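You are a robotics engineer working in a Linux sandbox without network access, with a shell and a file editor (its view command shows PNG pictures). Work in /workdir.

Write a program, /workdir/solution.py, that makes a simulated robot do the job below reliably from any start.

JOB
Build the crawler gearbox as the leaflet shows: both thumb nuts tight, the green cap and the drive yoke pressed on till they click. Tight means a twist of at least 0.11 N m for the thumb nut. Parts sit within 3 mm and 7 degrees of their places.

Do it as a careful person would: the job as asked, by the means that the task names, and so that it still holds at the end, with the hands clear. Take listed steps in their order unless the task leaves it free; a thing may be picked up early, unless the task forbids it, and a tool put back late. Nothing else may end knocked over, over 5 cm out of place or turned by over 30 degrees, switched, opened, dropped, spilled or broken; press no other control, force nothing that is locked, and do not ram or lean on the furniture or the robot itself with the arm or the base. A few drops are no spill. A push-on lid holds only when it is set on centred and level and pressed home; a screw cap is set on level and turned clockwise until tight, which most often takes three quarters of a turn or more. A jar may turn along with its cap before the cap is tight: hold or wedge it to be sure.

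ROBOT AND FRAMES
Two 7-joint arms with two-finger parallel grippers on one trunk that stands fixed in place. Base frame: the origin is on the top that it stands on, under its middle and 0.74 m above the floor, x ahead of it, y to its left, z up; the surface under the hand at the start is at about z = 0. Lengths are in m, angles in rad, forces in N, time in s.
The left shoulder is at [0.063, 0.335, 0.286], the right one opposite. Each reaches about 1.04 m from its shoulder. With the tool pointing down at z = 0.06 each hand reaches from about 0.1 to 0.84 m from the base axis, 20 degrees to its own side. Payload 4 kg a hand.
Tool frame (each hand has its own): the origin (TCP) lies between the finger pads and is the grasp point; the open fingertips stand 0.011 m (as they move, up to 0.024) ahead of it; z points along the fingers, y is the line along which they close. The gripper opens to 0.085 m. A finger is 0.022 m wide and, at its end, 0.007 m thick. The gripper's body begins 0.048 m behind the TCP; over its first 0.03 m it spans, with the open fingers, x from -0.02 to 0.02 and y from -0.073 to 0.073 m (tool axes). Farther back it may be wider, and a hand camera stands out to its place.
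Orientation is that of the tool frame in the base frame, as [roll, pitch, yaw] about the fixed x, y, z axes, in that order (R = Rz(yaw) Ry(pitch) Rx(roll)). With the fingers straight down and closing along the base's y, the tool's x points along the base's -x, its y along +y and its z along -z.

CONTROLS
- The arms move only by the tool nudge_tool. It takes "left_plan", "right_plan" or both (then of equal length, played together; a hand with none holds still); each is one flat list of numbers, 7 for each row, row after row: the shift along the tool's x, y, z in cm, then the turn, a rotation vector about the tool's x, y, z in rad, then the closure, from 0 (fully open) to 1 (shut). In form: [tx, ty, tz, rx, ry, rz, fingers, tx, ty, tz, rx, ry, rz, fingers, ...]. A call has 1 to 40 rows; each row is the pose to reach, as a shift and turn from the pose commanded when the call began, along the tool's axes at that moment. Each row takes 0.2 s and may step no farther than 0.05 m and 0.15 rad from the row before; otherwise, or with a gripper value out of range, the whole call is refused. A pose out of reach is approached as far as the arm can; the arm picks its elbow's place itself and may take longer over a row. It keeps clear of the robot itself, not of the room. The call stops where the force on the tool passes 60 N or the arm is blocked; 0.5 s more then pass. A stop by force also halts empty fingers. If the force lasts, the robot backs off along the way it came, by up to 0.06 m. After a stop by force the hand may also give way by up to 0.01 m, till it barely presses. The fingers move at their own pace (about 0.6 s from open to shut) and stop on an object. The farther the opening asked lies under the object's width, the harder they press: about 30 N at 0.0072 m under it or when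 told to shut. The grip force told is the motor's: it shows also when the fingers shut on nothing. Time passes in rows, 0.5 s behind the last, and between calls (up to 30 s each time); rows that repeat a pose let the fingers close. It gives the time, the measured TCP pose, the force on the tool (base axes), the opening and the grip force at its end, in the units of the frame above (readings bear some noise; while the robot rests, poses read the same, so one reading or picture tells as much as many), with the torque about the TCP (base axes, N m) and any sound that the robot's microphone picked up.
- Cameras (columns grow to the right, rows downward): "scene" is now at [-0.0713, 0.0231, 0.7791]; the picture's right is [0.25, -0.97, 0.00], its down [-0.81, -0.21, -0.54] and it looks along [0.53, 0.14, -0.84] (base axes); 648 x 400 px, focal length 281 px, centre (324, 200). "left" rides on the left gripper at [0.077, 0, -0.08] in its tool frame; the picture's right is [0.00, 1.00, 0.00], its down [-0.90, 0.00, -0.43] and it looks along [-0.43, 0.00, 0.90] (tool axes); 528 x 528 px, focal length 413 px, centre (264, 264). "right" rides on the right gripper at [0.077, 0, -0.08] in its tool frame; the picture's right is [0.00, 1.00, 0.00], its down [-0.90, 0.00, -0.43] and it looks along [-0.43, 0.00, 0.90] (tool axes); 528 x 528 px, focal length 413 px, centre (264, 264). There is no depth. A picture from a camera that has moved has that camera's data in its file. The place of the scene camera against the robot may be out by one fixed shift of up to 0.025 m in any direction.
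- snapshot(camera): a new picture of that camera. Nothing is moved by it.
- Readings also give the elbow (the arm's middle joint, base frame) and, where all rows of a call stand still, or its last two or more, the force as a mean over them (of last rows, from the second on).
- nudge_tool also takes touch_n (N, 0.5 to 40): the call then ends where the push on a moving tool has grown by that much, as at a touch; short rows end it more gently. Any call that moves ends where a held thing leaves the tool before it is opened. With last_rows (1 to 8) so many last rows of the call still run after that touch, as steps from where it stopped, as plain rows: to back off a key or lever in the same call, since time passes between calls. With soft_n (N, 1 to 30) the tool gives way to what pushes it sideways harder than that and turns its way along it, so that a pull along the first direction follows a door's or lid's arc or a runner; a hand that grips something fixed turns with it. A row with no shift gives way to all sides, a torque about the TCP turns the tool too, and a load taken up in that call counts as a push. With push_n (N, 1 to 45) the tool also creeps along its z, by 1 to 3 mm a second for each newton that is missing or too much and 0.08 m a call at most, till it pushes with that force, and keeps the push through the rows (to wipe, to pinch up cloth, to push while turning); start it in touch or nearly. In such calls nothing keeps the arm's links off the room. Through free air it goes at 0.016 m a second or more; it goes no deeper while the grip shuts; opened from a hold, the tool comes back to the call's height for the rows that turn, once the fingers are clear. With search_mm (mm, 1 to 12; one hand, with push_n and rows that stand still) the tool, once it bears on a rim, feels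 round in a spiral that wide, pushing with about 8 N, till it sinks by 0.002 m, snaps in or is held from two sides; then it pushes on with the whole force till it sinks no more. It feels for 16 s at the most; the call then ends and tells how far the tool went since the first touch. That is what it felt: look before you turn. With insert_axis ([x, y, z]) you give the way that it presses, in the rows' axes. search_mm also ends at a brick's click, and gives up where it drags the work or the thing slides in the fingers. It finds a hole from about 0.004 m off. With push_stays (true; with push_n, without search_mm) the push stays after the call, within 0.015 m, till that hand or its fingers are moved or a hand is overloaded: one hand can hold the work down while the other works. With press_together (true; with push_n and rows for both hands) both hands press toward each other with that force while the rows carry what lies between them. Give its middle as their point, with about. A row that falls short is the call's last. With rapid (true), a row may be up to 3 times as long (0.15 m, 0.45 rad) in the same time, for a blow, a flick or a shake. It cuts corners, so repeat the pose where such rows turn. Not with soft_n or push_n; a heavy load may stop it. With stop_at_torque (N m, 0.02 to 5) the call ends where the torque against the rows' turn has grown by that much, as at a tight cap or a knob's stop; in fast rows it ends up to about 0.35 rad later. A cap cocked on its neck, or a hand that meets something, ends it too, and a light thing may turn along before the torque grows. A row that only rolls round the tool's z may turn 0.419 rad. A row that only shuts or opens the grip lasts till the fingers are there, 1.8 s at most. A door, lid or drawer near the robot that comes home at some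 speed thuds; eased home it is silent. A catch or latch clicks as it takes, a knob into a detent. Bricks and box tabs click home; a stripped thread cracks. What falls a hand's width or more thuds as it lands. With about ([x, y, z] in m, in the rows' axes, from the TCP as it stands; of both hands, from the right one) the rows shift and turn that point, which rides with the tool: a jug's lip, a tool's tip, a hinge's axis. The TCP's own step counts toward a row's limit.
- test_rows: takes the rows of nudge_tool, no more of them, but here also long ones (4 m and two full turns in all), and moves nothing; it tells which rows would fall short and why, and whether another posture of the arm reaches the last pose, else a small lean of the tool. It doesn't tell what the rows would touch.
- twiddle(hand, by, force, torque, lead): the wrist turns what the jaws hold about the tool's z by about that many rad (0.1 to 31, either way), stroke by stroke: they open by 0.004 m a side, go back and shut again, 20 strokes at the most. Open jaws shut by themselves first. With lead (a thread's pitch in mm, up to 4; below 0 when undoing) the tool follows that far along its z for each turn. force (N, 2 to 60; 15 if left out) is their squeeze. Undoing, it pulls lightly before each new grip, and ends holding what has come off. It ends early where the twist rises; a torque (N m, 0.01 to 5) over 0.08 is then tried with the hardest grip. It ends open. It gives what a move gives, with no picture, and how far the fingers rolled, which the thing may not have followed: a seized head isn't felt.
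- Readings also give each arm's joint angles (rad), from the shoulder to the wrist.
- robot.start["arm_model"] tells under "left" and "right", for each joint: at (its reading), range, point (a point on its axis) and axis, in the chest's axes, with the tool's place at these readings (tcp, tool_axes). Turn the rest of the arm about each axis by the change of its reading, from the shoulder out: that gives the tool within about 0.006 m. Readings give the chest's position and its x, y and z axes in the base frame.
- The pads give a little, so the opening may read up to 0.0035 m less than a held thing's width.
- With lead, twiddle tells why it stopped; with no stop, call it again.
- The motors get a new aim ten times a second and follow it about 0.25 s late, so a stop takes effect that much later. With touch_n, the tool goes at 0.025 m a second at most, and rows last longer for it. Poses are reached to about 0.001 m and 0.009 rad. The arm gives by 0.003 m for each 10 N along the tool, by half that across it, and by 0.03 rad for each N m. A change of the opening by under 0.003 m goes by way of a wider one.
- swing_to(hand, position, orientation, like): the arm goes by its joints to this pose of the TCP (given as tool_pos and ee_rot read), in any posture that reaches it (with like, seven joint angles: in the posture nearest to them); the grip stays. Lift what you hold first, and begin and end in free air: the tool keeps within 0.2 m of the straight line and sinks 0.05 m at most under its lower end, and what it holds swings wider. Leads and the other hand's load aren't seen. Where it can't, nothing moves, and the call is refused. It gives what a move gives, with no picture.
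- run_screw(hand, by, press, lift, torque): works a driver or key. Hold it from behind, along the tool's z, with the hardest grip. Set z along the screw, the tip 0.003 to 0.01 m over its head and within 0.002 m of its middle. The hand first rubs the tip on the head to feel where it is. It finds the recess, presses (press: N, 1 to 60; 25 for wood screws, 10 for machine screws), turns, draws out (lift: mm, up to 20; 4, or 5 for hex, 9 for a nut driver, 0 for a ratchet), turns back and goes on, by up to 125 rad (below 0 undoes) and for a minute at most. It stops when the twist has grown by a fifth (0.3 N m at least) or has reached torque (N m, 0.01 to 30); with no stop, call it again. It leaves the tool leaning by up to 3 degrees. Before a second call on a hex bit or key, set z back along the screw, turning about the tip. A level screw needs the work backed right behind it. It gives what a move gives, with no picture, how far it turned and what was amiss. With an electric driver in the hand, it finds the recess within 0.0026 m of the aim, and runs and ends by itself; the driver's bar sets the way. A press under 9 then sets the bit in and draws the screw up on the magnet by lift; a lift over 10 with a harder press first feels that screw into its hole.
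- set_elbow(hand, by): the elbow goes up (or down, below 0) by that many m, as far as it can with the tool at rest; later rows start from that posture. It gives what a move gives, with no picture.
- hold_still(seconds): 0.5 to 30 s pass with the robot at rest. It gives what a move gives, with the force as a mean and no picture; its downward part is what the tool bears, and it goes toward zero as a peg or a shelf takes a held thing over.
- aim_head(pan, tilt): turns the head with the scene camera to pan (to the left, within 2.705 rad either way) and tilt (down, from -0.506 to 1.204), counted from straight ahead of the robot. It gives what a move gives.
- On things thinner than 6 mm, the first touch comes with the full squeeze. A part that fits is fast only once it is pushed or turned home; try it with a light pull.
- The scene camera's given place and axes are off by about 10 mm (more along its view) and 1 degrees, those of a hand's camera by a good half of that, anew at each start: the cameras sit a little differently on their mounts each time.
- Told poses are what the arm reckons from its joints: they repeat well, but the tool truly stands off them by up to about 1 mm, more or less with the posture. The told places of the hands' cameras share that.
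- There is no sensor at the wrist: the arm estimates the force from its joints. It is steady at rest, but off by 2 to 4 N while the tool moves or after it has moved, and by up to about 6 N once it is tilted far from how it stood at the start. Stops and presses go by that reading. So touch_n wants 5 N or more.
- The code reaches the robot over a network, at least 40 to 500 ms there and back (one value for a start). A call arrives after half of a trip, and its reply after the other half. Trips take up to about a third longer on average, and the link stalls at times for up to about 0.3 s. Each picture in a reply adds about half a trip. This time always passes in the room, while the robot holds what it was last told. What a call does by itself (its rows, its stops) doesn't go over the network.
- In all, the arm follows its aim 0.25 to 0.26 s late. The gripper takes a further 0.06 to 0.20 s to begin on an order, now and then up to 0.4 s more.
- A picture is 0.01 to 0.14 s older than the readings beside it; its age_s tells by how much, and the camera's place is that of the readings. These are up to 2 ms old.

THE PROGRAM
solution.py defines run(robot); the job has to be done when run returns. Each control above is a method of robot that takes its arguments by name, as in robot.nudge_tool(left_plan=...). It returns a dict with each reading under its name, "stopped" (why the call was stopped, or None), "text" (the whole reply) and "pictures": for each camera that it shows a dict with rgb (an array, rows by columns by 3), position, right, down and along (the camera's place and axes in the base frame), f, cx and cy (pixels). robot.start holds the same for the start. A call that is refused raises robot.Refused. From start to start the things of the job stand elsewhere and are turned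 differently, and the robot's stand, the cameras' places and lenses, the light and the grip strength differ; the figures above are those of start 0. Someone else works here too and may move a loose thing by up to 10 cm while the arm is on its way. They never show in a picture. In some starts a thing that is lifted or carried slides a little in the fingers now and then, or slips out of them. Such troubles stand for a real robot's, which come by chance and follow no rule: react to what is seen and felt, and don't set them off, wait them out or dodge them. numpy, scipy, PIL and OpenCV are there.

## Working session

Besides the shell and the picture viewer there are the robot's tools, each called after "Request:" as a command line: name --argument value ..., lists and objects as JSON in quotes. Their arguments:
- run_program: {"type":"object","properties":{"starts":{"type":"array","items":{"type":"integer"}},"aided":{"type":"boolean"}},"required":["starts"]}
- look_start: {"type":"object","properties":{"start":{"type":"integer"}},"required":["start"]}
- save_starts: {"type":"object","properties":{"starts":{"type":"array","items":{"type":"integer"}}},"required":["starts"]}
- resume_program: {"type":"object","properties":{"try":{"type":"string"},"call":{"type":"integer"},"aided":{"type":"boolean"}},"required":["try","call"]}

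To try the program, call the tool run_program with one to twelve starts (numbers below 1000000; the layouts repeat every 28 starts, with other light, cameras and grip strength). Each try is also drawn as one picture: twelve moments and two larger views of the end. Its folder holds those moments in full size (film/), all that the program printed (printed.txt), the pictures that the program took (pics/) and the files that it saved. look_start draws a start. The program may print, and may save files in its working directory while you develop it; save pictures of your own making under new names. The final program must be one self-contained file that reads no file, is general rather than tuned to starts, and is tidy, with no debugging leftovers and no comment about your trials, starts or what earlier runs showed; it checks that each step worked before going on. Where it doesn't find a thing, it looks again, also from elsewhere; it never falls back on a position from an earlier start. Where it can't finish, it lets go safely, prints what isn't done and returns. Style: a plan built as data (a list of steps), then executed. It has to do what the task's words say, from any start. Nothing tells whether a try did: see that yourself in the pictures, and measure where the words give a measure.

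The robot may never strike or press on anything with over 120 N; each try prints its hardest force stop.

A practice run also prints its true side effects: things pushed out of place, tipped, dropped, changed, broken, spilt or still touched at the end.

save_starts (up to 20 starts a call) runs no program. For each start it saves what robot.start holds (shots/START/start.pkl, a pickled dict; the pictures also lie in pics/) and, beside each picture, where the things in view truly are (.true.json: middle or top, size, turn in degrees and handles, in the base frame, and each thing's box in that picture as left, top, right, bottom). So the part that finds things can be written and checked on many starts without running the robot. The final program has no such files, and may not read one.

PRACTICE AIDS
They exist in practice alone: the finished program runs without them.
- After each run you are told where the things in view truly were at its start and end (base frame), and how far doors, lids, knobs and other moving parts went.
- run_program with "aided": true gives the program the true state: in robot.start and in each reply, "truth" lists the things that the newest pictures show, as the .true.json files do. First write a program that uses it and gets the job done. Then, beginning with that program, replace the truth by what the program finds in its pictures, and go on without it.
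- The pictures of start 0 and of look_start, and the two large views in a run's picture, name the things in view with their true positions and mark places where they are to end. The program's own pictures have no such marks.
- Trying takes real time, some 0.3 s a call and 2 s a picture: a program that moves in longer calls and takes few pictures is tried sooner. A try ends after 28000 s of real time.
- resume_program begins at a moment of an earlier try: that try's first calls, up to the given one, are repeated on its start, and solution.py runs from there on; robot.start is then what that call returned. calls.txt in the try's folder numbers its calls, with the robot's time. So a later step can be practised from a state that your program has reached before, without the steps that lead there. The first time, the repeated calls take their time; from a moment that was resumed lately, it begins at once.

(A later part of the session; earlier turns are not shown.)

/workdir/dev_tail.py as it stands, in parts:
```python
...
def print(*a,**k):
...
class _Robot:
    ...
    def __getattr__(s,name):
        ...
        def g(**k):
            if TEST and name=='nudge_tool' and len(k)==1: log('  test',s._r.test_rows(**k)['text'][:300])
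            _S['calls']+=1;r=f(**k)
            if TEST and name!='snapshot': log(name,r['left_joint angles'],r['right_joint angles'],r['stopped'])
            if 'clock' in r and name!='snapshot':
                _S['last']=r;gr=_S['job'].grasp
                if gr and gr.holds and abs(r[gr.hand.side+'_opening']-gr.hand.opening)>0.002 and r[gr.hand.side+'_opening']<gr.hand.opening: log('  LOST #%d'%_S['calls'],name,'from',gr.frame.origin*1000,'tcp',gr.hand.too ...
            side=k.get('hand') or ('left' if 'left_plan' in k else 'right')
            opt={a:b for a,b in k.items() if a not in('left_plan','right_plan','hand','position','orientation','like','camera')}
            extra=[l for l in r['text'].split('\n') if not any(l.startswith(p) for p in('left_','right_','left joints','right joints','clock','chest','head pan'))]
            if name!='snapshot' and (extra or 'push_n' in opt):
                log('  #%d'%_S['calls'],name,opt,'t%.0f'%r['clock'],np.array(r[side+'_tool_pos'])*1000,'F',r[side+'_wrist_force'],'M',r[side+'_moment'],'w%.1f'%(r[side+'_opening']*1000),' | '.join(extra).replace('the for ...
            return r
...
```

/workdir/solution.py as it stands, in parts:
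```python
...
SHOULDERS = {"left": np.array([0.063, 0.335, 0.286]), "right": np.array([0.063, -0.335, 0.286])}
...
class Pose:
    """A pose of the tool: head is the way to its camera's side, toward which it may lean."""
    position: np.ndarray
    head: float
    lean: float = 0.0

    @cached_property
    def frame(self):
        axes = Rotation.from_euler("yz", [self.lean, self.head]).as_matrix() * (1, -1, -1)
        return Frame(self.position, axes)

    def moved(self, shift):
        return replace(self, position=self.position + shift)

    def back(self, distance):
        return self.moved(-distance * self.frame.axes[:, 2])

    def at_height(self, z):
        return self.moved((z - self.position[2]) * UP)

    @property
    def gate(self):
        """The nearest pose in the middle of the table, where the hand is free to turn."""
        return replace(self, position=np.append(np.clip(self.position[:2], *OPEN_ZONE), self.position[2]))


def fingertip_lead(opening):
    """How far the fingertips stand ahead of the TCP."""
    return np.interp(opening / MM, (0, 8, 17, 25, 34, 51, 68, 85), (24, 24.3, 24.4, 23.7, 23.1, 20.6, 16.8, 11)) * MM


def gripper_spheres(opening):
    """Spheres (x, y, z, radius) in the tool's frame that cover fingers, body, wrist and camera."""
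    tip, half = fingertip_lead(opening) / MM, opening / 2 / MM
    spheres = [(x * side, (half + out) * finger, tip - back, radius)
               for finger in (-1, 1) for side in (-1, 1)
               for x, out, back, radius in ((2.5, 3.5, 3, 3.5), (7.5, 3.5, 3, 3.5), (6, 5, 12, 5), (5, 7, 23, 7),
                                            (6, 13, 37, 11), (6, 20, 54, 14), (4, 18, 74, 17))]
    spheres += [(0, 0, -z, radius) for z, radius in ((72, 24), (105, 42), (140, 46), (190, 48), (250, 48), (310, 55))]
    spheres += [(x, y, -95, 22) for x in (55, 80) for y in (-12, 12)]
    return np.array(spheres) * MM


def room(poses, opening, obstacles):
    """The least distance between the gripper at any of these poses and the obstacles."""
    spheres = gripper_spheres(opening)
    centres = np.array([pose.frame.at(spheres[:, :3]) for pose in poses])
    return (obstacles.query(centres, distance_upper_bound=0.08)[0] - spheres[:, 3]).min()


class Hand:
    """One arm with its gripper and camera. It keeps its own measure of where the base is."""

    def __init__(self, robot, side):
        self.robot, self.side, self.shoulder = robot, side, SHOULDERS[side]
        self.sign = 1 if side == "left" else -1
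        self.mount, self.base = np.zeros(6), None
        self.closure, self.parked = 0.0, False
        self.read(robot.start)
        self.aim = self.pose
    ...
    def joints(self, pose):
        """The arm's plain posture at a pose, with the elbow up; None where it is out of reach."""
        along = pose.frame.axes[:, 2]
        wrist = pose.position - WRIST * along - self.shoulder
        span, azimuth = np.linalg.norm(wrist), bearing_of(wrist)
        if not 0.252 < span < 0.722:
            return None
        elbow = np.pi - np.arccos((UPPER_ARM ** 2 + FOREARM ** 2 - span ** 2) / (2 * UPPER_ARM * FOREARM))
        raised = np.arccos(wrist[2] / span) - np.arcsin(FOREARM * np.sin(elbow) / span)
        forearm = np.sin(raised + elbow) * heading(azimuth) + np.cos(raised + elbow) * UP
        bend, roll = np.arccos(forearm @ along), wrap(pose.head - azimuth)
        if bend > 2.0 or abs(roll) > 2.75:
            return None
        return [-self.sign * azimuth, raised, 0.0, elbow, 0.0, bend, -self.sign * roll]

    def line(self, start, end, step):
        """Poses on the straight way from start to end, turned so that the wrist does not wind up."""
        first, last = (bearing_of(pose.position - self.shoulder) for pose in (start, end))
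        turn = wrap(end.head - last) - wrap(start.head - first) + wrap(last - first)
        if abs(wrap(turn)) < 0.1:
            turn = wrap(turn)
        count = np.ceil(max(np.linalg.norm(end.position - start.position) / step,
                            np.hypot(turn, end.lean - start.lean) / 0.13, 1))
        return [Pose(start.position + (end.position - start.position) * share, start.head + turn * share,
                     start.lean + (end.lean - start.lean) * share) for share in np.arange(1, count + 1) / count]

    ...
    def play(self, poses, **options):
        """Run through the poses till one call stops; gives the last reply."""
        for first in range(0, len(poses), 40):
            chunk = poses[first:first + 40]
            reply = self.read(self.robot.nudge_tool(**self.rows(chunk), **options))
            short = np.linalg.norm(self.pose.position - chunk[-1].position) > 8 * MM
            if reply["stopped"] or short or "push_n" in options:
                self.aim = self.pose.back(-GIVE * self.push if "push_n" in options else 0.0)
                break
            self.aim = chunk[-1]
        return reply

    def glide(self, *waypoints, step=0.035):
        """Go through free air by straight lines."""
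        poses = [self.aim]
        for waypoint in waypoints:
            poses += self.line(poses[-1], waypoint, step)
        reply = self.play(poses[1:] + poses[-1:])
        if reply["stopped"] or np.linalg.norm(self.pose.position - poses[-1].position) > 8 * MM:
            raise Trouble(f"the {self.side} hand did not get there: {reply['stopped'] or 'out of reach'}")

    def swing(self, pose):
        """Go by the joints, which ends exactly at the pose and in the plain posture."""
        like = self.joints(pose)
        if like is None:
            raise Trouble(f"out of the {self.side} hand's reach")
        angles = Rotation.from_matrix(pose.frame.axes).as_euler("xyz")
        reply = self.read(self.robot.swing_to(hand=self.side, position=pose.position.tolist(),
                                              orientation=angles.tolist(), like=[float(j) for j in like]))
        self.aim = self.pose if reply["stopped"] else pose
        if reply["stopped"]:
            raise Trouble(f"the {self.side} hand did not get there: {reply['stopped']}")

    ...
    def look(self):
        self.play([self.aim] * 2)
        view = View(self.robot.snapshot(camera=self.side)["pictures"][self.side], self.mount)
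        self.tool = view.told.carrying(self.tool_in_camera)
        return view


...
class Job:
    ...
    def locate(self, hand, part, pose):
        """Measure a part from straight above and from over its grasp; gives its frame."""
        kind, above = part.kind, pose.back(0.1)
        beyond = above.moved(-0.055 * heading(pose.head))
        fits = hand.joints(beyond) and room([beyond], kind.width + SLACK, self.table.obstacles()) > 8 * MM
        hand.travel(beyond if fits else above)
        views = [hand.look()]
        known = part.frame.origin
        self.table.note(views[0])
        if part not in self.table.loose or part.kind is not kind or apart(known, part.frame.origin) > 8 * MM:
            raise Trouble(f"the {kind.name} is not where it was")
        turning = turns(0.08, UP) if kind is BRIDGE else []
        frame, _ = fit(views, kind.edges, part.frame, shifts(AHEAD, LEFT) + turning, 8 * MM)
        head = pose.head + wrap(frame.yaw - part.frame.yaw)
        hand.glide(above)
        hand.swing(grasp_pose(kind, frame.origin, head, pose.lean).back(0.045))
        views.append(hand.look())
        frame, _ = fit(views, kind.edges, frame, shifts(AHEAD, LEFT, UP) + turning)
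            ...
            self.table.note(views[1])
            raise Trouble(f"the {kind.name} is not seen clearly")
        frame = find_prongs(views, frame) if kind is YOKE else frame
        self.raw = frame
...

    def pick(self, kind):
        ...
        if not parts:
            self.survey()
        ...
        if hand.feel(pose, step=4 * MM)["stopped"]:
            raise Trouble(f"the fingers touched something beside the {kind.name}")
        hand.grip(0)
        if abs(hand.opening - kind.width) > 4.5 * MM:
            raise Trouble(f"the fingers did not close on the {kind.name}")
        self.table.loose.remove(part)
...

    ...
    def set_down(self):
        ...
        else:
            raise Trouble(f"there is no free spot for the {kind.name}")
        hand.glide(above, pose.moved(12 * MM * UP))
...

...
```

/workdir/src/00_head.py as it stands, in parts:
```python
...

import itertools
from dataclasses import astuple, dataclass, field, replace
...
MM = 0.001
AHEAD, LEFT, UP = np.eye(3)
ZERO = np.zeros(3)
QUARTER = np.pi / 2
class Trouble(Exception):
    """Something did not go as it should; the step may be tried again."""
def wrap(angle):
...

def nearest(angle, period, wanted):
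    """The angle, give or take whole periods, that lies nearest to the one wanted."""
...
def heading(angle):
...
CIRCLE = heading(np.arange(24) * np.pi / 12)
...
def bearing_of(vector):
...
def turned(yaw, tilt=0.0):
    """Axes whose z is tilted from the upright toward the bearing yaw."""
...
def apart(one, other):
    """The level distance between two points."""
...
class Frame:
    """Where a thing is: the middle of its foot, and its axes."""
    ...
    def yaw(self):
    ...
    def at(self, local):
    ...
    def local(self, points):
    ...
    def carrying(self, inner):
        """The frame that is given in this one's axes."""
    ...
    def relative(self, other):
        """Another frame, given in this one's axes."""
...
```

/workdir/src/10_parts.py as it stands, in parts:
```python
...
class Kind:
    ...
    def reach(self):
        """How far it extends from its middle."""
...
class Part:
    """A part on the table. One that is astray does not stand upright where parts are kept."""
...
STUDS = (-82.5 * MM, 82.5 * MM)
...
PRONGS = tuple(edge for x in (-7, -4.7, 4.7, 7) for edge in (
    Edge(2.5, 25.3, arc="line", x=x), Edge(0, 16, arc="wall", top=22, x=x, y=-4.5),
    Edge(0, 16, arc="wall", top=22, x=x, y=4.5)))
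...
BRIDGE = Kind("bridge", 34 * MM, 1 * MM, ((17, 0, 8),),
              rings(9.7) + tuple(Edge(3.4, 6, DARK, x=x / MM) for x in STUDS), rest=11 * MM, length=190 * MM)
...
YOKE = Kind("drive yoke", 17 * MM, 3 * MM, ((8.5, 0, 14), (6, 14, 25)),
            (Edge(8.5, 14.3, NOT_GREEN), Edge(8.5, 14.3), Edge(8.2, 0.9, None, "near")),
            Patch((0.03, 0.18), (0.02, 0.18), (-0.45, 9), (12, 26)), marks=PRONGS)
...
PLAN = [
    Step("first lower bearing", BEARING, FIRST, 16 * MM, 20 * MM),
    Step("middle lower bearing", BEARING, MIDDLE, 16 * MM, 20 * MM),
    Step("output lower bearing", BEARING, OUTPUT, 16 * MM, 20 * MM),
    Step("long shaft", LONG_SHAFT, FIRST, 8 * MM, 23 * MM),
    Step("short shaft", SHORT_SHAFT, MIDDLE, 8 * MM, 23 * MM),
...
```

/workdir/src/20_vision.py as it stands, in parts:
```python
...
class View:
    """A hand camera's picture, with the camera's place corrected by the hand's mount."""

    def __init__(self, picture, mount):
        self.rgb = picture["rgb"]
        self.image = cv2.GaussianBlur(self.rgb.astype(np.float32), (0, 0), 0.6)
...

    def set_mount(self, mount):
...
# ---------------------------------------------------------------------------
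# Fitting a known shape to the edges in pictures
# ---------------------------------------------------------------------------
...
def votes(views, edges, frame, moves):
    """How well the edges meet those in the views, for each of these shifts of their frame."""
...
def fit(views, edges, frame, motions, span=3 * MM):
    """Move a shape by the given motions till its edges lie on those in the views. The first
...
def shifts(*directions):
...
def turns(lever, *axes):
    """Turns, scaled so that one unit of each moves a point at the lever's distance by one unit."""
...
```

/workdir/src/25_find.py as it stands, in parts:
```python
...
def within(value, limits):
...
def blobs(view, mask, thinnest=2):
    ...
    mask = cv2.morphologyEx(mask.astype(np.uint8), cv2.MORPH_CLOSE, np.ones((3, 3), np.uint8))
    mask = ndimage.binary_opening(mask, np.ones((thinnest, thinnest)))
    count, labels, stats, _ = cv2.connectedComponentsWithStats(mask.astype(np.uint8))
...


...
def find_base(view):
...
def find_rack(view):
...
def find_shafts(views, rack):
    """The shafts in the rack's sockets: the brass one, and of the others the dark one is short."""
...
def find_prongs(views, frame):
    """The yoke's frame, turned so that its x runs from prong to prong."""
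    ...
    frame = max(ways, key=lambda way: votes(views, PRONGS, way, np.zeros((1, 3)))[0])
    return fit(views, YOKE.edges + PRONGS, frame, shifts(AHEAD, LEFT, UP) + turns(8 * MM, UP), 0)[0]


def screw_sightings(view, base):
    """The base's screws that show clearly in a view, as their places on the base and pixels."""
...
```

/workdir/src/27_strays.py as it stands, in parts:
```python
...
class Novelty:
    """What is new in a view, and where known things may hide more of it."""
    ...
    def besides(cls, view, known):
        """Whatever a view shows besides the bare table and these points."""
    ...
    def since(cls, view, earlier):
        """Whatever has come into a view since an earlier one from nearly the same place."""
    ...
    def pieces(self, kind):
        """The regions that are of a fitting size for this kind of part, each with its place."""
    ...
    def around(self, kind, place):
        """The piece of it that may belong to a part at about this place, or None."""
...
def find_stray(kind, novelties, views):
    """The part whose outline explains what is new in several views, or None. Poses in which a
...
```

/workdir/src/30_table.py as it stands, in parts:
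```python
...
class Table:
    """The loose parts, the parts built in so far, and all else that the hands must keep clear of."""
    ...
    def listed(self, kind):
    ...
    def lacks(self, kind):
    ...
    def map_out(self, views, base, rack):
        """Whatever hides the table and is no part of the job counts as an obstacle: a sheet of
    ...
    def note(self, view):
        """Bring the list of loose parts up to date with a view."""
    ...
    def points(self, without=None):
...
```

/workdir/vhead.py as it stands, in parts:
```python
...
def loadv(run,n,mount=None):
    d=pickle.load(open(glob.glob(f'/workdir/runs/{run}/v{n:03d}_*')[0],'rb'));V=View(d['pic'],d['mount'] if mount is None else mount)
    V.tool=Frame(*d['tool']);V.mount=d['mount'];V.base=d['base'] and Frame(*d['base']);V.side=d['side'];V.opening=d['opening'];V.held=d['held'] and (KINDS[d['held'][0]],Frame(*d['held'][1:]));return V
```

```bash
cd /workdir; cat > src/40_hand.py <<'E'
# ---------------------------------------------------------------------------
# The hands
# ---------------------------------------------------------------------------

FULL_OPENING = 0.0851
HALF_PAD = 11 * MM
UPPER_ARM, FOREARM, WRIST = 0.4208, 0.3143, 0.3095
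GIVE = 0.3 * MM
OPEN_ZONE = np.array([[0.22, -0.17], [0.33, 0.17]])
ABOVE_PARTS, ABOVE_ALL = 0.12, 0.40


@dataclass(frozen=True)
class Pose:
    """A pose of the tool: head is the way to its camera's side, toward which it may lean."""
    position: np.ndarray
    head: float
    lean: float = 0.0

    @cached_property
    def frame(self):
        return Frame(self.position, turned(self.head, self.lean) * (1, -1, -1))

    def moved(self, shift):
        return replace(self, position=self.position + shift)

    def back(self, distance):
        return self.moved(-distance * self.frame.axes[:, 2])

    def at_height(self, z):
        return self.moved((z - self.position[2]) * UP)

    @property
    def upright(self):
        return replace(self, lean=0.0)

    @property
    def gate(self):
        """The nearest pose in the middle of the table, where the hand is free to turn."""
        return replace(self, position=np.append(np.clip(self.position[:2], *OPEN_ZONE), self.position[2]))


def fingertip_lead(opening):
    """How far the fingertips stand ahead of the TCP."""
    return np.interp(opening / MM, (0, 8, 17, 25, 34, 51, 68, 85), (24, 24.3, 24.4, 23.7, 23.1, 20.6, 16.8, 11)) * MM


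def gripper_spheres(opening):
    """Spheres (x, y, z, radius) in the tool's frame that cover fingers, body, wrist and camera."""
    tip, half = fingertip_lead(opening) / MM, opening / 2 / MM
    spheres = [(x * side, (half + out) * finger, tip - back, radius)
               for finger in (-1, 1) for side in (-1, 1)
               for x, out, back, radius in ((2.5, 3.5, 3, 3.5), (7.5, 3.5, 3, 3.5), (6, 5, 12, 5), (5, 7, 23, 7),
                                            (6, 13, 37, 11), (6, 20, 54, 14), (4, 18, 74, 17))]
    spheres += [(0, 0, -z, radius) for z, radius in ((72, 24), (105, 42), (140, 46), (190, 48), (250, 48), (310, 55))]
    spheres += [(x, y, -95, 22) for x in (55, 80) for y in (-12, 12)]
    return np.array(spheres) * MM


def room(poses, opening, obstacles):
    """The least distance between the gripper at any of these poses and the obstacles."""
    spheres = gripper_spheres(opening)
    centres = np.array([pose.frame.at(spheres[:, :3]) for pose in poses])
    return (obstacles.query(centres, distance_upper_bound=0.08)[0] - spheres[:, 3]).min()


def angle_about(axis, start, end):
    return np.arctan2(np.linalg.det([axis, start, end]), start @ end)


class Hand:
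    """One arm with its gripper and camera. It keeps its own measure of where the base is."""

    def __init__(self, robot, side):
        self.robot, self.side, self.shoulder = robot, side, SHOULDERS[side]
        self.sign = 1 if side == "left" else -1
        self.mount, self.base = np.zeros(6), None
        self.closure, self.parked, self.clicked = 0.0, False, False
        self.read(robot.start)
        self.aim = self.pose

    def read(self, reply):
        axes = Rotation.from_euler("xyz", reply[self.side + "_ee_rot"]).as_matrix()
        self.tool = Frame(np.array(reply[self.side + "_tool_pos"], float), axes)
        self.pose = Pose(self.tool.origin, np.arctan2(axes[0, 1], -axes[1, 1]), np.arctan2(-axes[2, 0], -axes[2, 2]))
        self.opening = reply[self.side + "_opening"]
        self.push = max(0.0, -axes[:, 2] @ reply[self.side + "_wrist_force"])
        self.clicked |= bool(re.search(r"heard:.*(snap|click)", reply["text"]))
        return reply

    @property
    def along_base(self):
        """The heading along the base at which this hand works with ease."""
        return nearest(self.base.yaw, np.pi, -self.sign * QUARTER)

    def joints(self, pose):
        """The arm's plain posture at a pose, with the elbow up; None where it is out of reach."""
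        x, _, along = pose.frame.axes.T
        wrist = pose.position - WRIST * along - self.shoulder
        span, azimuth = np.linalg.norm(wrist), bearing_of(wrist)
        if not 0.252 < span < 0.722 or apart(wrist, -2 * self.shoulder * LEFT) < 0.16:
            return None
        elbow = np.pi - np.arccos((UPPER_ARM ** 2 + FOREARM ** 2 - span ** 2) / (2 * UPPER_ARM * FOREARM))
        raised = np.arccos(wrist[2] / span) - np.arcsin(FOREARM * np.sin(elbow) / span)
        _, hinge, forearm = turned(azimuth, raised + elbow).T
        wrist_hinge = np.cross(forearm, along)
        twist, bend = angle_about(forearm, hinge, wrist_hinge), np.arccos(forearm @ along)
        roll = angle_about(along, np.cross(along, wrist_hinge), x)
        if not 0.15 < bend < 2.0 or abs(twist) > 2.0 or abs(roll) > 2.75:
            return None
        return [-self.sign * azimuth, raised, 0.0, elbow, self.sign * twist, bend, self.sign * roll]

    def line(self, start, end, step):
        """Poses on the straight way from start to end, turned so that the wrist does not wind up."""
        first, last = (bearing_of(pose.position - self.shoulder) for pose in (start, end))
        turn = wrap(end.head - last) - wrap(start.head - first) + wrap(last - first)
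        if abs(wrap(turn)) < 0.1:
            turn = wrap(turn)
        count = np.ceil(max(np.linalg.norm(end.position - start.position) / step,
                            np.hypot(turn, end.lean - start.lean) / 0.13, 1))
        return [Pose(start.position + (end.position - start.position) * share, start.head + turn * share,
                     start.lean + (end.lean - start.lean) * share) for share in np.arange(1, count + 1) / count]

    def way(self, waypoints, step=0.03):
        return [pose for start, end in zip(waypoints, waypoints[1:]) for pose in self.line(start, end, step)]

    def route(self, start, end, opening, obstacles):
        """The waypoints of the simplest free way above the parts, or None. Where it must, the hand
        comes upright first, and goes by the middle of the table."""
        def ways_out(pose):
            pose = pose.at_height(max(start.position[2], end.position[2], ABOVE_PARTS))
            return [pose], [pose, pose.upright], [pose, pose.upright, pose.upright.gate], \
                [pose, pose.gate, pose.upright.gate]

        margin = min(15 * MM, room([start, end], opening, obstacles) - 2 * MM)
        for out, back in sorted(itertools.product(ways_out(start), ways_out(end)), key=lambda pair: sum(map(len, pair))):
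            waypoints = out + back[::-1] + [end]
            way = self.way(waypoints)[1:]
            if all(map(self.joints, way)) and room(way, opening, obstacles) > margin:
                return waypoints
        return None

    def rows(self, poses):
        rows = []
        for pose in poses:
            step = self.aim.frame.relative(pose.frame)
            rows += [*(step.origin * 100), *Rotation.from_matrix(step.axes).as_rotvec(), self.closure]
        return {self.side + "_plan": [float(value) for value in rows]}

    def play(self, poses, **options):
        """Run through the poses till one call stops; gives the last reply."""
        for first in range(0, len(poses), 40):
            chunk = poses[first:first + 40]
            reply = self.read(self.robot.nudge_tool(**self.rows(chunk), **options))
            short = np.linalg.norm(self.pose.position - chunk[-1].position) > 8 * MM
            if reply["stopped"] or short or "push_n" in options:
                self.aim = self.pose.back(-GIVE * self.push if "push_n" in options else 0.0)
                break
            self.aim = chunk[-1]
        return reply

    def glide(self, *waypoints, step=0.03):
        """Go through free air by straight lines."""
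        end = waypoints[-1]
        way = self.way((self.aim,) + waypoints, step)
        reply = self.play(way + way[-1:])
        if reply["stopped"] or np.linalg.norm(self.pose.position - end.position) > 8 * MM:
            raise Trouble(f"the {self.side} hand did not get there: {reply['stopped'] or 'out of reach'}")

    def rise(self, direction, z):
        """Draw away from the parts, slowly at first, till the TCP is at least this high."""
        if self.aim.position[2] < z:
            self.glide(self.aim.moved(0.02 * direction), step=0.01)
            self.glide(self.aim.moved(max(0.0, z - self.aim.position[2]) / direction[2] * direction))

    def swing(self, pose):
        """Go by the joints, which ends exactly at the pose and in the plain posture."""
        like = self.joints(pose)
        if like is None:
            raise Trouble(f"out of the {self.side} hand's reach")
        angles = Rotation.from_matrix(pose.frame.axes).as_euler("xyz")
        reply = self.read(self.robot.swing_to(hand=self.side, position=pose.position.tolist(),
                                              orientation=angles.tolist(), like=[float(j) for j in like]))
        self.aim = self.pose if reply["stopped"] else pose
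        if reply["stopped"]:
            raise Trouble(f"the {self.side} hand did not get there: {reply['stopped']}")

    def travel(self, pose, obstacles):
        """Go to a pose above the things on the table."""
        if self.parked:
            self.swing(pose.upright.gate.at_height(ABOVE_ALL))
            self.parked = False
            self.glide(self.aim.at_height(max(pose.position[2], ABOVE_PARTS)))
        waypoints = self.route(self.aim, pose, self.opening, obstacles)
        if waypoints is None:
            raise Trouble(f"there is no free way for the {self.side} hand")
        self.glide(*waypoints)
        self.swing(pose)

    def park(self, obstacles):
        if not self.parked:
            if self.aim.position[2] < 0.25:
                over = replace(self.aim.upright.gate, head=-self.sign * QUARTER)
                self.travel(over.at_height(max(self.aim.position[2], ABOVE_PARTS)), obstacles)
            self.glide(self.aim.at_height(max(ABOVE_ALL, self.aim.position[2])))
            self.swing(Pose(np.array([0.5, 0.33 * self.sign, 0.6]), 0.0, -0.6))
            self.parked = True

    def feel(self, pose, step=2.5 * MM):
        """Go slowly toward a pose, till a touch ends the way; tells how much of it is left."""
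        start, way = self.aim, pose.position - self.aim.position
        if self.play(self.line(start, pose, step) + [pose], touch_n=6.0)["stopped"]:
            self.aim = start.moved(way * ((self.pose.position - start.position) @ way) / (way @ way))
        return np.linalg.norm(pose.position - self.aim.position)

    def grip(self, opening):
        self.closure = float(np.clip(1 - opening / FULL_OPENING, 0, 1))
        self.play([self.aim] * 3)

    def twiddle(self, angle, torque):
        """Turn a nut on its thread; tells whether it stopped at the torque, and how far it rolled."""
        reply = self.read(self.robot.twiddle(hand=self.side, by=angle, lead=1.0, torque=torque))
        self.aim, self.closure = self.pose, float(np.clip(1 - self.opening / FULL_OPENING, 0, 1))
        return "torque asked for" in (reply["stopped"] or ""), abs(reply["fingers rolled"])

    def look(self):
        self.play([self.aim] * 2)
        return View(self.robot.snapshot(camera=self.side)["pictures"][self.side], self.mount)


E
sed -i 's/^import itertools/import itertools\nimport re/' src/00_head.py
cat > src/45_bench.py <<'E'
# ---------------------------------------------------------------------------
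# Looking over the table
# ---------------------------------------------------------------------------

SURVEY = ((0.34, 0.12, 1.57), (0.34, 0.30, -1.57), (0.22, 0.22, 0.0), (0.20, 0.02, -0.3))


class Bench:
    """The two hands, of which one works at a time, and what their cameras have seen."""

    def __init__(self, robot):
        self.hands = [Hand(robot, "left"), Hand(robot, "right")]
        self.hand = self.hands[0]
        self.table = Table()
        self.rounds = itertools.count()
        self.inspector, self.earlier = None, []

    def use(self, hand):
        for other in self.hands:
            if other is not hand:
                other.park(self.table.obstacles())
        self.hand = hand

    def go(self, pose):
        self.hand.travel(pose, self.table.obstacles())

    def look_from(self, pose):
        self.go(pose)
        return self.hand.look()

    def look_around(self, hand):
        """Views of this hand's half of the table, from a little elsewhere each time."""
        self.use(hand)
        hand.park(self.table.obstacles())
        hand.grip(FULL_OPENING)
        aside = 0.02 * np.sin(2.0 * (next(self.rounds) // 2))
        poses = [Pose(np.array([x, (y + aside) * hand.sign, 0.33]), (head + 8 * aside) * hand.sign)
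                 for x, y, head in SURVEY]
        views = [self.look_from(poses[0])]
        for pose in poses[1:]:
            hand.glide(pose)
            views.append(hand.look())
        return views

    def survey(self):
        """Calibrate the cameras, list the parts, map the obstacles and look at the empty base."""
        views = []
        for hand in self.hands:
            own = self.look_around(hand)
            if hand.base is None:
                self.calibrate(views + own)
                for view in own:
                    view.set_mount(hand.mount)
            views += own
        racks = [(view, rack) for view in views if (rack := find_rack(view))]
        if not racks:
            raise Trouble("the shafts' rack is not seen")
        rack = min(racks, key=lambda item: apart(item[0].eye, item[1].origin))[1]
        self.table.loose = find_shafts([view for view, _ in racks], rack)
        for view in views:
            self.table.note(view)
        if not self.table.listed(BRIDGE):
            raise Trouble("the bridge is not seen")
        self.table.map_out(views, self.hand.base, rack)
        self.inspector, self.earlier = self.hand, self.inspect(self.hand)

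    def calibrate(self, survey):
        hand, base = self.hand, next(filter(None, map(find_base, survey)), None)
        if base is None:
            raise Trouble("the gearbox's base is not seen")
        sightings, outward = [], bearing_of(base.origin - hand.shoulder)
        for head in outward + hand.sign * np.array([2.4, 0.8, -0.8, -2.4]):
            view = self.look_from(Pose(base.origin * (1, 1, 0) + 0.18 * UP + 0.04 * heading(head), head))
            seen = find_base(view)
            sightings += screw_sightings(view, seen) if seen else []
        hand.mount, base = calibrate(sightings, base)
        along = nearest(base.yaw, np.pi, outward)
        for x, z, head in ((STUDS[0], 0.12, along), (STUDS[1], 0.12, along), (0, 0.085, along),
                           (0, 0.085, outward + hand.sign * 2.4)):
            sightings += screw_sightings(self.look_from(Pose(base.at([x, 0, z]), head)), base)
        hand.mount, hand.base = calibrate(sightings, base)

    def inspect(self, hand):
        """Views of the gearbox from both sides, always from the same places."""
        self.use(hand)
        hand.grip(FULL_OPENING)
        return [self.look_from(Pose(hand.base.at(0.14 * UP) - 0.02 * heading(head), head))
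                for head in hand.along_base + np.array([-1.4, 1.4])]

    def look_at(self, place, distance):
        """Views of a place from up to three sides."""
        hand, obstacles = self.hand, self.table.obstacles()
        hand.grip(FULL_OPENING)
        for side in bearing_of(place - hand.shoulder) + np.array([-2.1, 0.0, 2.1]):
            for lean, aside in itertools.product((0.15, -0.2, 0.45), (0.0, 0.4, -0.4, 0.8, -0.8)):
                pose = Pose(place * (1, 1, 0), side + aside, lean).back(distance)
                if (hand.joints(pose) and room([pose], FULL_OPENING, obstacles) > 12 * MM
                        and hand.route(pose.upright.gate, pose, FULL_OPENING, obstacles)):
                    yield self.look_from(pose)
                    break

    def novelty(self, view):
        """What the newest view shows besides the table, the things known and the fingers."""
        spheres = gripper_spheres(FULL_OPENING)
        balls = spheres[:, None, :3] + spheres[:, None, 3:] * np.concatenate([CIRCLE, CIRCLE / 2, CIRCLE[:, ::-1]])
        tool = view.told.carrying(self.hand.tool_in_camera)
        return Novelty.besides(view, np.concatenate([self.table.points(), tool.at(balls.reshape(-1, 3))]))

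    def leads(self, near):
        """Where a missing part may show: around where it was last, then all over the table."""
        self.use(self.nearer_hand(near))
        for view in self.look_at(near, 0.22):
            yield self.novelty(view)
        for hand in self.hands:
            yield from [self.novelty(view) for view in self.look_around(hand)]

    def nearer_hand(self, place):
        middle = abs(place[1] - self.inspector.base.origin[1]) < 0.14 and place[0] > 0.15
        return self.inspector if middle else self.hands[int(place[1] < 0)]

    def seek(self, kind, near):
        """Find a part that has fallen or was moved, on the gearbox or on the table, and list it."""
        changes = [Novelty.since(*pair) for pair in zip(self.inspect(self.inspector), self.earlier)]
        examined = []
        for lead in itertools.chain(changes, self.leads(near)):
            for place in sorted((place for _, place in lead.pieces(kind)), key=lambda place: apart(place, near)):
                if len(examined) < 8 and all(apart(place, other) > 15 * MM for other in examined):
                    examined.append(place)
                    if part := self.examine(kind, place, changes):
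                        self.table.loose.append(part)
                        return

    def examine(self, kind, place, changes):
        """Look closely at a place; gives the part of this kind that lies there, or None."""
        self.use(self.nearer_hand(place))
        close = [self.novelty(view) for view in self.look_at(place, 0.125)]
        novelties = [novelty.around(kind, place) for novelty in close + changes * (self.hand is self.inspector)]
        novelties = [novelty for novelty in novelties if novelty]
        return find_stray(kind, novelties, [novelty.view for novelty in close]) if len(novelties) > 1 else None


E
cat > src/50_job.py <<'E'
# ---------------------------------------------------------------------------
# Taking hold of a part
# ---------------------------------------------------------------------------

LEANS = (-1.15, 0.66)


@dataclass(frozen=True)
class Approach:
    """How a part is taken: by which hand, how it is turned and opened, the direction that it
    comes from, and by how much it then leans on to tip the part toward the upright."""
    hand: Hand
    head: float
    lean: float
    opening: float
    out: np.ndarray
    turn: float

    def pose(self, part):
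        """Upright parts get their usual grip. Else the pads cover as much of the part as they can
        while the fingertips stay off the ground, before and after the part is tipped."""
        kind, (_, low, top) = part.kind, part.kind.body[0]
        if not (part.astray or self.lean):
            return Pose(part.frame.at(kind.tip * UP), self.head).back(fingertip_lead(kind.width))
        line = part.frame.at(np.linspace(low, top, 9)[:, None] * MM * UP)
        pose = Pose(line[4], self.head, self.lean)
        line, corners = pose.frame.local(line), pose.frame.local(part.frame.at(kind.corners))
        x, z = np.mgrid[-12:12.1:1, -10:16.1:0.5].reshape(2, -1) * MM
        inside = np.minimum(HALF_PAD - np.abs(line[:, :1] - x), z - line[:, 2:])
        merit = inside.clip(0, 4 * MM).mean(axis=0) - 0.03 * np.hypot(x, z)
        may_drop = 4 * MM if kind.width > 1.3 * kind.height else 0.0
        for lean, gap in ((self.lean, 1.5 * MM), (self.lean + self.turn, 1.5 * MM - may_drop)):
            up = Pose(ZERO, self.head, lean).frame.axes[2]
            merit -= (corners @ up).min() + gap > x * up[0] + z * up[2] - HALF_PAD * abs(up[0])
        best = merit.argmax()
        return pose.moved(pose.frame.axes @ (x[best], 0, z[best])).back(fingertip_lead(kind.width))


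def approaches(part, hand):
    """The ways in which a hand might take a part, each with a cost that does not yet count room."""
    kind, axis = part.kind, part.frame.axes[:, 2]
    heads = part.frame.yaw + np.arange(0, 2 * np.pi, np.pi if kind is BRIDGE else np.pi / 12)
    leans = (0.0, 0.25, 0.45, 0.65) + (-0.3, -0.7, -1.0) * part.astray
    for head, lean, slack in itertools.product(heads, leans, (12 * MM, 6 * MM)):
        skew, tilt = abs(axis @ heading(head + QUARTER)), np.arctan2(axis @ heading(head), axis[2])
        out = UP if part.astray or kind.rest else turned(head, lean)[:, 2]
        for goal in (0.0, QUARTER, -QUARTER, np.pi) if part.astray else (0.0,):
            turn, left = wrap(goal - tilt), abs(np.sin(goal) if kind.reversible else goal / QUARTER)
            if within(lean + turn, LEANS) and skew < (0.55 if kind.width > 1.3 * kind.height else 0.3):
                cost = (0.5 * abs(wrap(head - hand.along_base)) + 8 * abs(lean) + 4 * abs(lean + turn) * part.astray
                        + 15 * skew + 30 * left + 4 * (slack < 10 * MM) + hand.parked * (0.5 + 3 * part.astray))
                yield cost, Approach(hand, head, lean, kind.width + slack, out, turn)


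@dataclass
class Grasp:
    """A part in a hand: its frame in the tool's axes and, as it is seen, in the camera's."""
    part: Part
    approach: Approach
    hold: Frame
    seen: Frame = None

    @property
    def hand(self):
        return self.approach.hand

    @property
    def frame(self):
        return self.hand.tool.carrying(self.hold)

    @property
    def holds(self):
        return abs(self.hand.opening - self.part.kind.width) < 4.5 * MM

    def pose_for(self, place, head):
        """The tool's pose that has the part's foot, upright, at this place."""
        pose = Pose(ZERO, head)
        return pose.moved(place - pose.frame.at(self.hold.origin))

    def pose_to_rest(self, place, head):
        """The tool's pose that has the part, tipped as was planned, resting on this place."""
        pose = Pose(ZERO, head, self.approach.lean + self.approach.turn)
        corners = pose.frame.carrying(self.hold).at(self.part.kind.corners)
        return pose.moved(place - np.append(corners[:, :2].mean(axis=0), corners[:, 2].min()))

    def head_for(self, yaw, period):
        """The hand's heading that gives the part this yaw."""
        return nearest(self.hand.pose.head + yaw - self.frame.yaw, period, self.hand.along_base)

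    def watch(self):
        """Look whether the part is still held, and follow it where it has slid along the fingers."""
        view, kind = self.hand.look(), self.part.kind
        if not self.holds:
            raise Trouble(f"the {kind.name} has slipped out")
        if self.seen is None:
            frame, _ = fit([view], kind.edges + kind.marks, self.frame, shifts(AHEAD, LEFT), 1.5 * MM)
        else:
            frame, slides = view.told.carrying(self.seen), np.linspace(-6, 6, 49) * MM
            support = votes([view], kind.edges + kind.marks, frame, -slides[:, None] * UP)
            slide = slides[support.argmax()] if support.max() > 1.1 * support[24] else 0.0
            frame, self.hold = frame.moved(-slide * UP), self.hold.moved(slide * UP)
        self.seen = view.told.relative(frame)


# ---------------------------------------------------------------------------
# The job
# ---------------------------------------------------------------------------

CRUISE = 88 * MM
NUT_TORQUE = 0.18
TRIES = 12


class Job:
    def __init__(self, robot):
        self.bench = Bench(robot)
        self.table = self.bench.table
        self.troubles = Trouble, robot.Refused
        self.grasp, self.way_out = None, UP
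        self.lost_at, self.tried = None, []

    def penalty(self, hand, pose):
        """What was tried before in this step is chosen less readily."""
        return sum(6 for other, old in self.tried if other is hand and abs(wrap(old.head - pose.head)) < 0.4
                   and apart(old.position, pose.position) < 0.02)

    # Fetching a part

    def choose_part(self, kind):
        """The part of this kind to take next. One that has gone missing is looked for first."""
        base = self.bench.hand.base.origin
        if self.lost_at is not None:
            self.bench.seek(kind, self.lost_at)
            self.lost_at = None
        if not self.table.listed(kind):
            for hand in self.bench.hands:
                for view in self.bench.look_around(hand):
                    self.table.note(view)
        if not self.table.listed(kind):
            self.bench.seek(kind, base)
        if not self.table.listed(kind):
            raise Trouble(f"no {kind.name} is in sight")
        return min(self.table.listed(kind), key=lambda part: (not part.examined, apart(part.middle, base)))

    def choose_approach(self, part):
        """The best way to take a part: as upright as can be, within easy reach, with room to spare."""
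        obstacles, least, best = self.table.obstacles(without=part), np.inf, None
        options = [option for hand in self.bench.hands for option in approaches(part, hand)]
        for cost, approach in sorted(options, key=lambda option: option[0]):
            if cost >= least:
                break
            hand, pose = approach.hand, approach.pose(part)
            above = pose.moved(0.1 * approach.out)
            way = [pose] + hand.line(pose, above, 0.012)
            postures = [hand.joints(step) for step in way]
            if None in postures:
                continue
            spare = room(way, approach.opening, obstacles)
            cost += (12 - min(spare / MM, 12) + 10 * (spare < 1.5 * MM) + self.penalty(hand, pose)
                     + 3 * max(0, abs(postures[0][6]) - 2) + 8 * max(0, abs(postures[0][3] - 1.7) - 0.6))
            middle = replace(above.upright.gate, head=hand.along_base)
            if spare > -1 * MM and cost < least and hand.route(middle, above, approach.opening, obstacles):
                least, best = cost, approach
        if best is None:
            self.lose(part)
            raise Trouble(f"there is no room to take the {part.kind.name}")
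        self.tried.append((best.hand, best.pose(part)))
        return best

    def lose(self, part):
        """Strike a part off the list, so that it is looked for anew."""
        self.table.loose = [other for other in self.table.loose if other is not part]
        self.lost_at = part.middle

    def locate(self, part, approach):
        """Measure a part from straight above and from over its grasp; gives the approach to match."""
        kind, hand, known = part.kind, approach.hand, part.frame
        above = approach.pose(part).moved(0.1 * approach.out)
        beyond, obstacles = above.moved(-0.055 * heading(above.head)), self.table.obstacles()
        fits = hand.joints(beyond) and room([beyond], approach.opening, obstacles) > 15 * MM
        views = [self.bench.look_from(beyond if fits else above)]
        self.table.note(views[0])
        if part not in self.table.loose:
            self.lost_at = known.origin if self.table.lacks(kind) else None
        if part not in self.table.listed(kind) or apart(known.origin, part.frame.origin) > 8 * MM:
            raise Trouble(f"the {kind.name} is not where it was")
        motions = shifts(AHEAD, LEFT) + (turns(0.08, UP) if kind is BRIDGE else [])
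        part.frame, _ = fit(views, kind.edges, part.frame, motions, 3 * MM if part.examined else 8 * MM)
        if kind is BRIDGE:
            approach = replace(approach, head=nearest(part.frame.yaw, np.pi, approach.head))
        hand.glide(above)
        hand.swing(approach.pose(part).moved(0.045 * approach.out))
        views.append(hand.look())
        part.frame, _ = fit(views, kind.edges, part.frame, motions)
        self.shares = [fit([view], kind.edges, part.frame, shifts(AHEAD, LEFT), 0)[1] for view in views]
        if min(self.shares) < 0.4 and not part.examined:
            self.lose(part)
            raise Trouble(f"the {kind.name} is not seen clearly")
        if kind is YOKE:
            part.frame = find_prongs(views, part.frame)
        return approach

    def pick(self, part):
        kind, approach = part.kind, self.choose_approach(part)
        hand = approach.hand
        self.bench.use(hand)
        hand.grip(approach.opening)
        if part.astray:
            self.bench.go(approach.pose(part).moved(0.1 * approach.out))
        else:
            self.way_out = approach.out
            approach = self.locate(part, approach)
        pose = approach.pose(part)
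        hand.glide(pose.moved(0.03 * approach.out))
        if hand.feel(pose, step=4 * MM) > (2.5 if part.astray or approach.lean else 1) * MM:
            self.lose(part)
            raise Trouble(f"the fingers touched something beside the {kind.name}")
        hand.grip(0)
        hold = hand.tool.relative(part.frame)
        grasp = Grasp(part, approach, hold.moved(-hand.tool.local(part.middle)[1] * LEFT))
        if not grasp.holds:
            self.lose(part)
            hand.grip(approach.opening)
            raise Trouble(f"the fingers did not close on the {kind.name}")
        self.table.loose.remove(part)
        self.grasp = grasp
        if not (part.astray or approach.lean):
            grasp.watch()
        self.lift()

    def lift(self):
        grasp = self.grasp
        bottom = grasp.frame.at(grasp.part.kind.corners)[:, 2].min()
        height = grasp.hand.aim.position[2] - bottom + CRUISE
        grasp.hand.rise(self.way_out, max(height, 0.15) if grasp.approach.turn else height)
        self.way_out = UP

    def resting_poses(self):
        """Poses that put the held part down, best first: the bridge on its stand, any other part on
        a free spot from which it can be taken next."""
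        grasp, hand, kind = self.grasp, self.grasp.hand, self.grasp.part.kind
        if kind is BRIDGE:
            stand = self.table.rests[BRIDGE]
            yield grasp.pose_to_rest(stand.origin, grasp.head_for(stand.yaw, np.pi))
            return
        obstacles = self.table.obstacles()
        spots = self.table.cells[::3, ::3].reshape(-1, 3)
        free = obstacles.query(spots + 10 * MM * UP)[0] - kind.reach
        costs = (np.linalg.norm(spots[:, :2] - grasp.frame.origin[:2], axis=1) + 8 * np.maximum(0.035 - free, 0)
                 + 2 * np.maximum(np.linalg.norm(spots[:, :2] - np.clip(spots[:, :2], *OPEN_ZONE), axis=1) - 0.06, 0))
        axis = grasp.pose_to_rest(ZERO, 0.0).frame.carrying(grasp.hold).axes[:, 2]
        next_lean = 0.0 if abs(axis[0]) < 0.7 else 0.55 if axis[0] > 0 or kind.reversible else -1.0
        for index in [index for index in np.argsort(costs) if free[index] > 12 * MM][:150]:
            for turn in sorted(np.arange(-5, 7) * np.pi / 6, key=abs):
                pose = grasp.pose_to_rest(spots[index], hand.aim.head + turn)
                again = Pose(spots[index], pose.head, next_lean).back(0.03)
                way = [pose, pose.moved(0.05 * UP), pose.moved(0.1 * UP), again, again.moved(0.1 * UP)]
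                postures = [hand.joints(step) for step in way]
                if (None not in postures and max(abs(posture[6]) for posture in postures) < 2.3
                        and room(way, kind.width + 12 * MM, obstacles) > 12 * MM and not self.penalty(hand, pose)):
                    yield pose

    def set_down(self):
        """Put the held part down by feel, tipped as was planned."""
        grasp, hand, kind = self.grasp, self.grasp.hand, self.grasp.part.kind
        obstacles = self.table.obstacles()
        for pose in itertools.islice(self.resting_poses(), 40):
            above = pose.at_height(max(hand.aim.position[2], pose.position[2] + CRUISE))
            if hand.route(hand.aim, above, hand.opening, obstacles):
                break
        else:
            raise Trouble(f"there is no free spot for the {kind.name}")
        self.tried.append((hand, pose))
        self.bench.go(above)
        hand.glide(pose.moved(12 * MM * UP))
        hand.feel(pose.moved(-4 * MM * UP), step=1.5 * MM)
        if not grasp.holds:
            raise Trouble(f"the {kind.name} has slipped out")
        frame = Frame(np.append(grasp.frame.origin[:2], kind.rest * (kind is BRIDGE)), turned(grasp.frame.yaw))
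        if grasp.part.astray and kind is not BRIDGE:
            self.lost_at = grasp.frame.at(kind.height / 2 * UP)
        else:
            self.table.loose.append(Part(kind, frame))
        self.let_go()

    def let_go(self):
        hand, self.grasp = self.grasp.hand, None
        hand.grip(hand.opening + 8 * MM if hand.closure == 1 else hand.opening)
        hand.rise(UP, max(ABOVE_PARTS, hand.aim.position[2] + 0.03))

    # Building a part in

    def insert(self, step):
        """Bring the held part over its pin or pocket and feel it down, searching where it sticks."""
        grasp, hand = self.grasp, self.grasp.hand
        periods = {BRIDGE: 2 * np.pi, YOKE: np.pi}
        head = grasp.head_for(hand.base.yaw, periods[step.kind]) if step.kind in periods else hand.along_base
        self.bench.go(grasp.pose_for(hand.base.at([step.x, 0, CRUISE]), head))
        if step.mouth + 8 * MM < CRUISE:
            hand.glide(grasp.pose_for(hand.base.at([step.x, 0, step.mouth + 8 * MM]), head))
            hand.swing(hand.aim)
        allowed = step.mouth - step.seat - 3 * MM if step.fastening else 2.3 * MM
        hand.clicked = False
        for move in ("feel", "search") * 3 + ("feel",):
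            grasp.watch()
            if self.height_above(step) < allowed:
                return
            if move == "feel":
                hand.feel(hand.aim.moved(-(self.height_above(step) + 2 * MM) * UP))
            else:
                hand.play([hand.aim] * 3, push_n=10, search_mm=3)
            if self.height_above(step) < allowed and grasp.holds:
                return
        raise Trouble(f"the {step.name} does not go on")

    def height_above(self, step):
        return self.grasp.hand.base.local(self.grasp.frame.origin)[2] - step.seat

    def snap_on(self, step):
        """Press ever harder till the part clicks. One that then resists a light pull is on, too."""
        hand = self.grasp.hand
        for force in (10, 15, 15, 20, 25):
            if not hand.clicked:
                hand.play([hand.aim] * 8, push_n=force)
        if not hand.clicked:
            hand.glide(hand.pose.back(0.5 * MM))
            if hand.feel(hand.aim.moved(8 * MM * UP), step=0.5 * MM) < 2 * MM:
                raise Trouble(f"the {step.name} does not click")

    def screw_down(self, step):
        """Turn the nut till the torque stops it, and a further try does not turn it on."""
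        hand, stopped = self.grasp.hand, False
        for _ in range(8):
            stopped_before, (stopped, rolled) = stopped, hand.twiddle(25.0, NUT_TORQUE)
            if stopped and stopped_before and rolled < 1.5:
                return
        raise Trouble(f"the {step.name} does not get tight")

    def accept(self, step):
        """Tell from two views whether the part sits in its place; if so, count it as built in."""
        hand, edges = self.bench.hand, step.kind.edges + step.kind.marks
        seat = Frame(hand.base.at([step.x, 0, step.seat]), hand.base.axes)
        views = self.bench.inspect(hand)
        frame, share = fit(views, edges, seat, shifts(UP), 0)
        self.checked = (frame.origin - seat.origin)[2], share
        if share < 0.3 or np.linalg.norm(frame.origin - seat.origin) > 2.5 * MM:
            return False
        self.table.built.append(Part(step.kind, seat))
        self.bench.inspector, self.bench.earlier = hand, views
        return True

    def attempt(self, step):
        """One go at a step; tells whether it is done. A part that cannot be taken upright is first
        set down where it can."""
        seat = self.bench.hand.base.at([step.x, 0, step.seat])
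        fell_on_seat = self.lost_at is not None and apart(self.lost_at, seat) < 15 * MM
        if fell_on_seat and not step.fastening and self.accept(step):
            self.lost_at = None
            return True
        self.pick(self.choose_part(step.kind))
        if self.grasp.part.astray or self.grasp.approach.lean:
            self.set_down()
            return False
        self.insert(step)
        if step.fastening:
            {"snap": self.snap_on, "screw": self.screw_down}[step.fastening](step)
        self.let_go()
        if not self.accept(step):
            self.lost_at = seat
            raise Trouble(f"the {step.name} does not sit in its place")
        return True

    def recover(self):
        """Put down what is held or note where it was lost, and bring the hand up."""
        hand, grasp = self.bench.hand, self.grasp
        hand.play([hand.aim] * 3)
        if grasp and grasp.holds:
            self.lift()
            self.set_down()
            return
        if grasp:
            part, self.grasp = grasp.part, None
            hand.grip(part.kind.width + 8 * MM)
            if part.kind.rest and not part.astray and apart(grasp.frame.origin, part.frame.origin) < 15 * MM:
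                self.table.loose.append(replace(part, examined=False))
            else:
                self.lost_at = grasp.frame.at(part.kind.height / 2 * UP)
        hand.rise(self.way_out, ABOVE_PARTS)
        self.way_out = UP

    def persist(self, name, action):
        """Repeat an action till it tells that it is done, clearing up after each trouble."""
        self.tried, troubled = [], False
        for _ in range(TRIES):
            try:
                if troubled:
                    self.recover()
                troubled = False
                if action():
                    return True
            except self.troubles as trouble:
                print(f"{name}: {trouble}")
                troubled = True
        return False

    def prepare(self):
        self.bench.survey()
        return True

    def withdraw(self):
        self.recover()
        for hand in sorted(self.bench.hands, key=lambda hand: hand is not self.bench.hand):
            hand.park(self.table.obstacles())
        return True


E
cat > src/90_run.py <<'E'
def run(robot):
    job = Job(robot)
    steps = list(PLAN)
    if job.persist("looking over the table", job.prepare):
        while steps and job.persist(steps[0].name, partial(job.attempt, steps[0])):
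            steps.pop(0)
    job.persist("withdrawing the hands", job.withdraw)
    print("Not done: " + ", ".join(step.name for step in steps) if steps else "The gearbox is built.")
E
python3 - <<'E'
p='/workdir/src/45_bench.py';s=open(p).read()
a=s.index('    def novelty(self');b=s.index('    def leads(')
s=s[:a]+'''    def novelty(self, view):
        """What a view shows besides the table, the things known and the open fingers."""
        spheres = gripper_spheres(FULL_OPENING)
        spheres = spheres[spheres[:, 2] > -0.06]
        balls = spheres[:, None, :3] + spheres[:, None, 3:] * np.concatenate([CIRCLE, CIRCLE / 2, CIRCLE[:, ::-1]])
        return Novelty.besides(view, np.concatenate([self.table.points(), view.tool.at(balls.reshape(-1, 3))]))

'''+s[b:]
open(p,'w').write(s)
p='/workdir/src/20_vision.py';s=open(p).read()
s=s.replace("    def __init__(self, picture, mount):\n        self.rgb = picture[\"rgb\"]","    def __init__(self, picture, mount, tool):\n        self.rgb, self.tool = picture[\"rgb\"], tool")
open(p,'w').write(s)
p='/workdir/src/40_hand.py';s=open(p).read()
s=s.replace('[self.side], self.mount)','[self.side], self.mount, self.tool)');open(p,'w').write(s)
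p='/workdir/src/25_find.py';s=open(p).read()
s=s.replace("return fit(views, YOKE.edges + PRONGS, frame, shifts(AHEAD, LEFT, UP) + turns(8 * MM, UP), 0)[0]","return fit(views, YOKE.edges + PRONGS, frame, shifts(AHEAD, LEFT) + turns(8 * MM, UP), 0)[0]");open(p,'w').write(s)
p='/workdir/vhead.py';s=open(p).read()
s=s.replace("d['mount'] if mount is None else mount)","d['mount'] if mount is None else mount,Frame(*d['tool']))");open(p,'w').write(s)
E
grep -h -B1 -A3 "heard" runs/021_start9/log.txt runs/021_start12/log.txt | grep -v in_hand| cut -c1-170; grep -h -B2 -m1 twiddle runs/021_start9/log.txt | cut -c1-150
```

```text
  #731 nudge_tool {'touch_n': 6.0} t1447 [224.9 -78.5  80.7] F [0.2, 1.3, 1.5] M [-0.29, 0.15, 0.16] w16.8 heard: snap | stopped in row 10: TOUCH
   foot [37.6  0.2 53.8]
 check v144 dz -1.1 share 0.58
STEP 19 green cap call 736
--
  #762 nudge_tool {'push_n': 10} t1486 [224.7  -2.9  96.5] F [-0.6, 1.7, 0.7] M [-0.15, -0.03, -0.01] w17.7 
  #763 nudge_tool {'push_n': 15} t1489 [225.4  -3.1  93.2] F [-0.9, 4.7, 15.9] M [-0.25, -0.16, 0.04] w17.7 heard: snap
 check v150 dz -0.9 share 0.46
END call 768
--
  #693 nudge_tool {'touch_n': 6.0} t1338 [278.2 -29.1  80.2] F [0.2, -1.0, 4.9] M [0.17, -0.09, 0.03] w16.8 heard: snap
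   foot [38.3  0.6 53.3]
 check v138 dz 6.3 share 0.20
STEP 19 green cap call 698
--
   foot [-37.    0.6  67.1]
  #724 nudge_tool {'push_n': 10} t1377 [278.3  45.8  93.3] F [-1.9, 1.0, 9.3] M [0.04, -0.15, 0.1] w17.9 heard: snap
 check v144 dz -0.8 share 0.26
END call 729
  #631 nudge_tool {'touch_n': 6.0} t959 [227.   39.4  81.2] F [2.4, -0.2, -1.1] M [0.36, 0.54, 0.2] w23.1 stopped in row 11: TOUCH
   foot [-83.2   0.3  50.6]
  #632 twiddle {'by': 25.0, 'lead': 1.0, 'torque': 0.15} t1022 [227.4  40.2  78.9] F [2.3, -0.1, -0.6] M [0.12, 0.57, 0.23] w35.7 fingers rolled: 16.5
```

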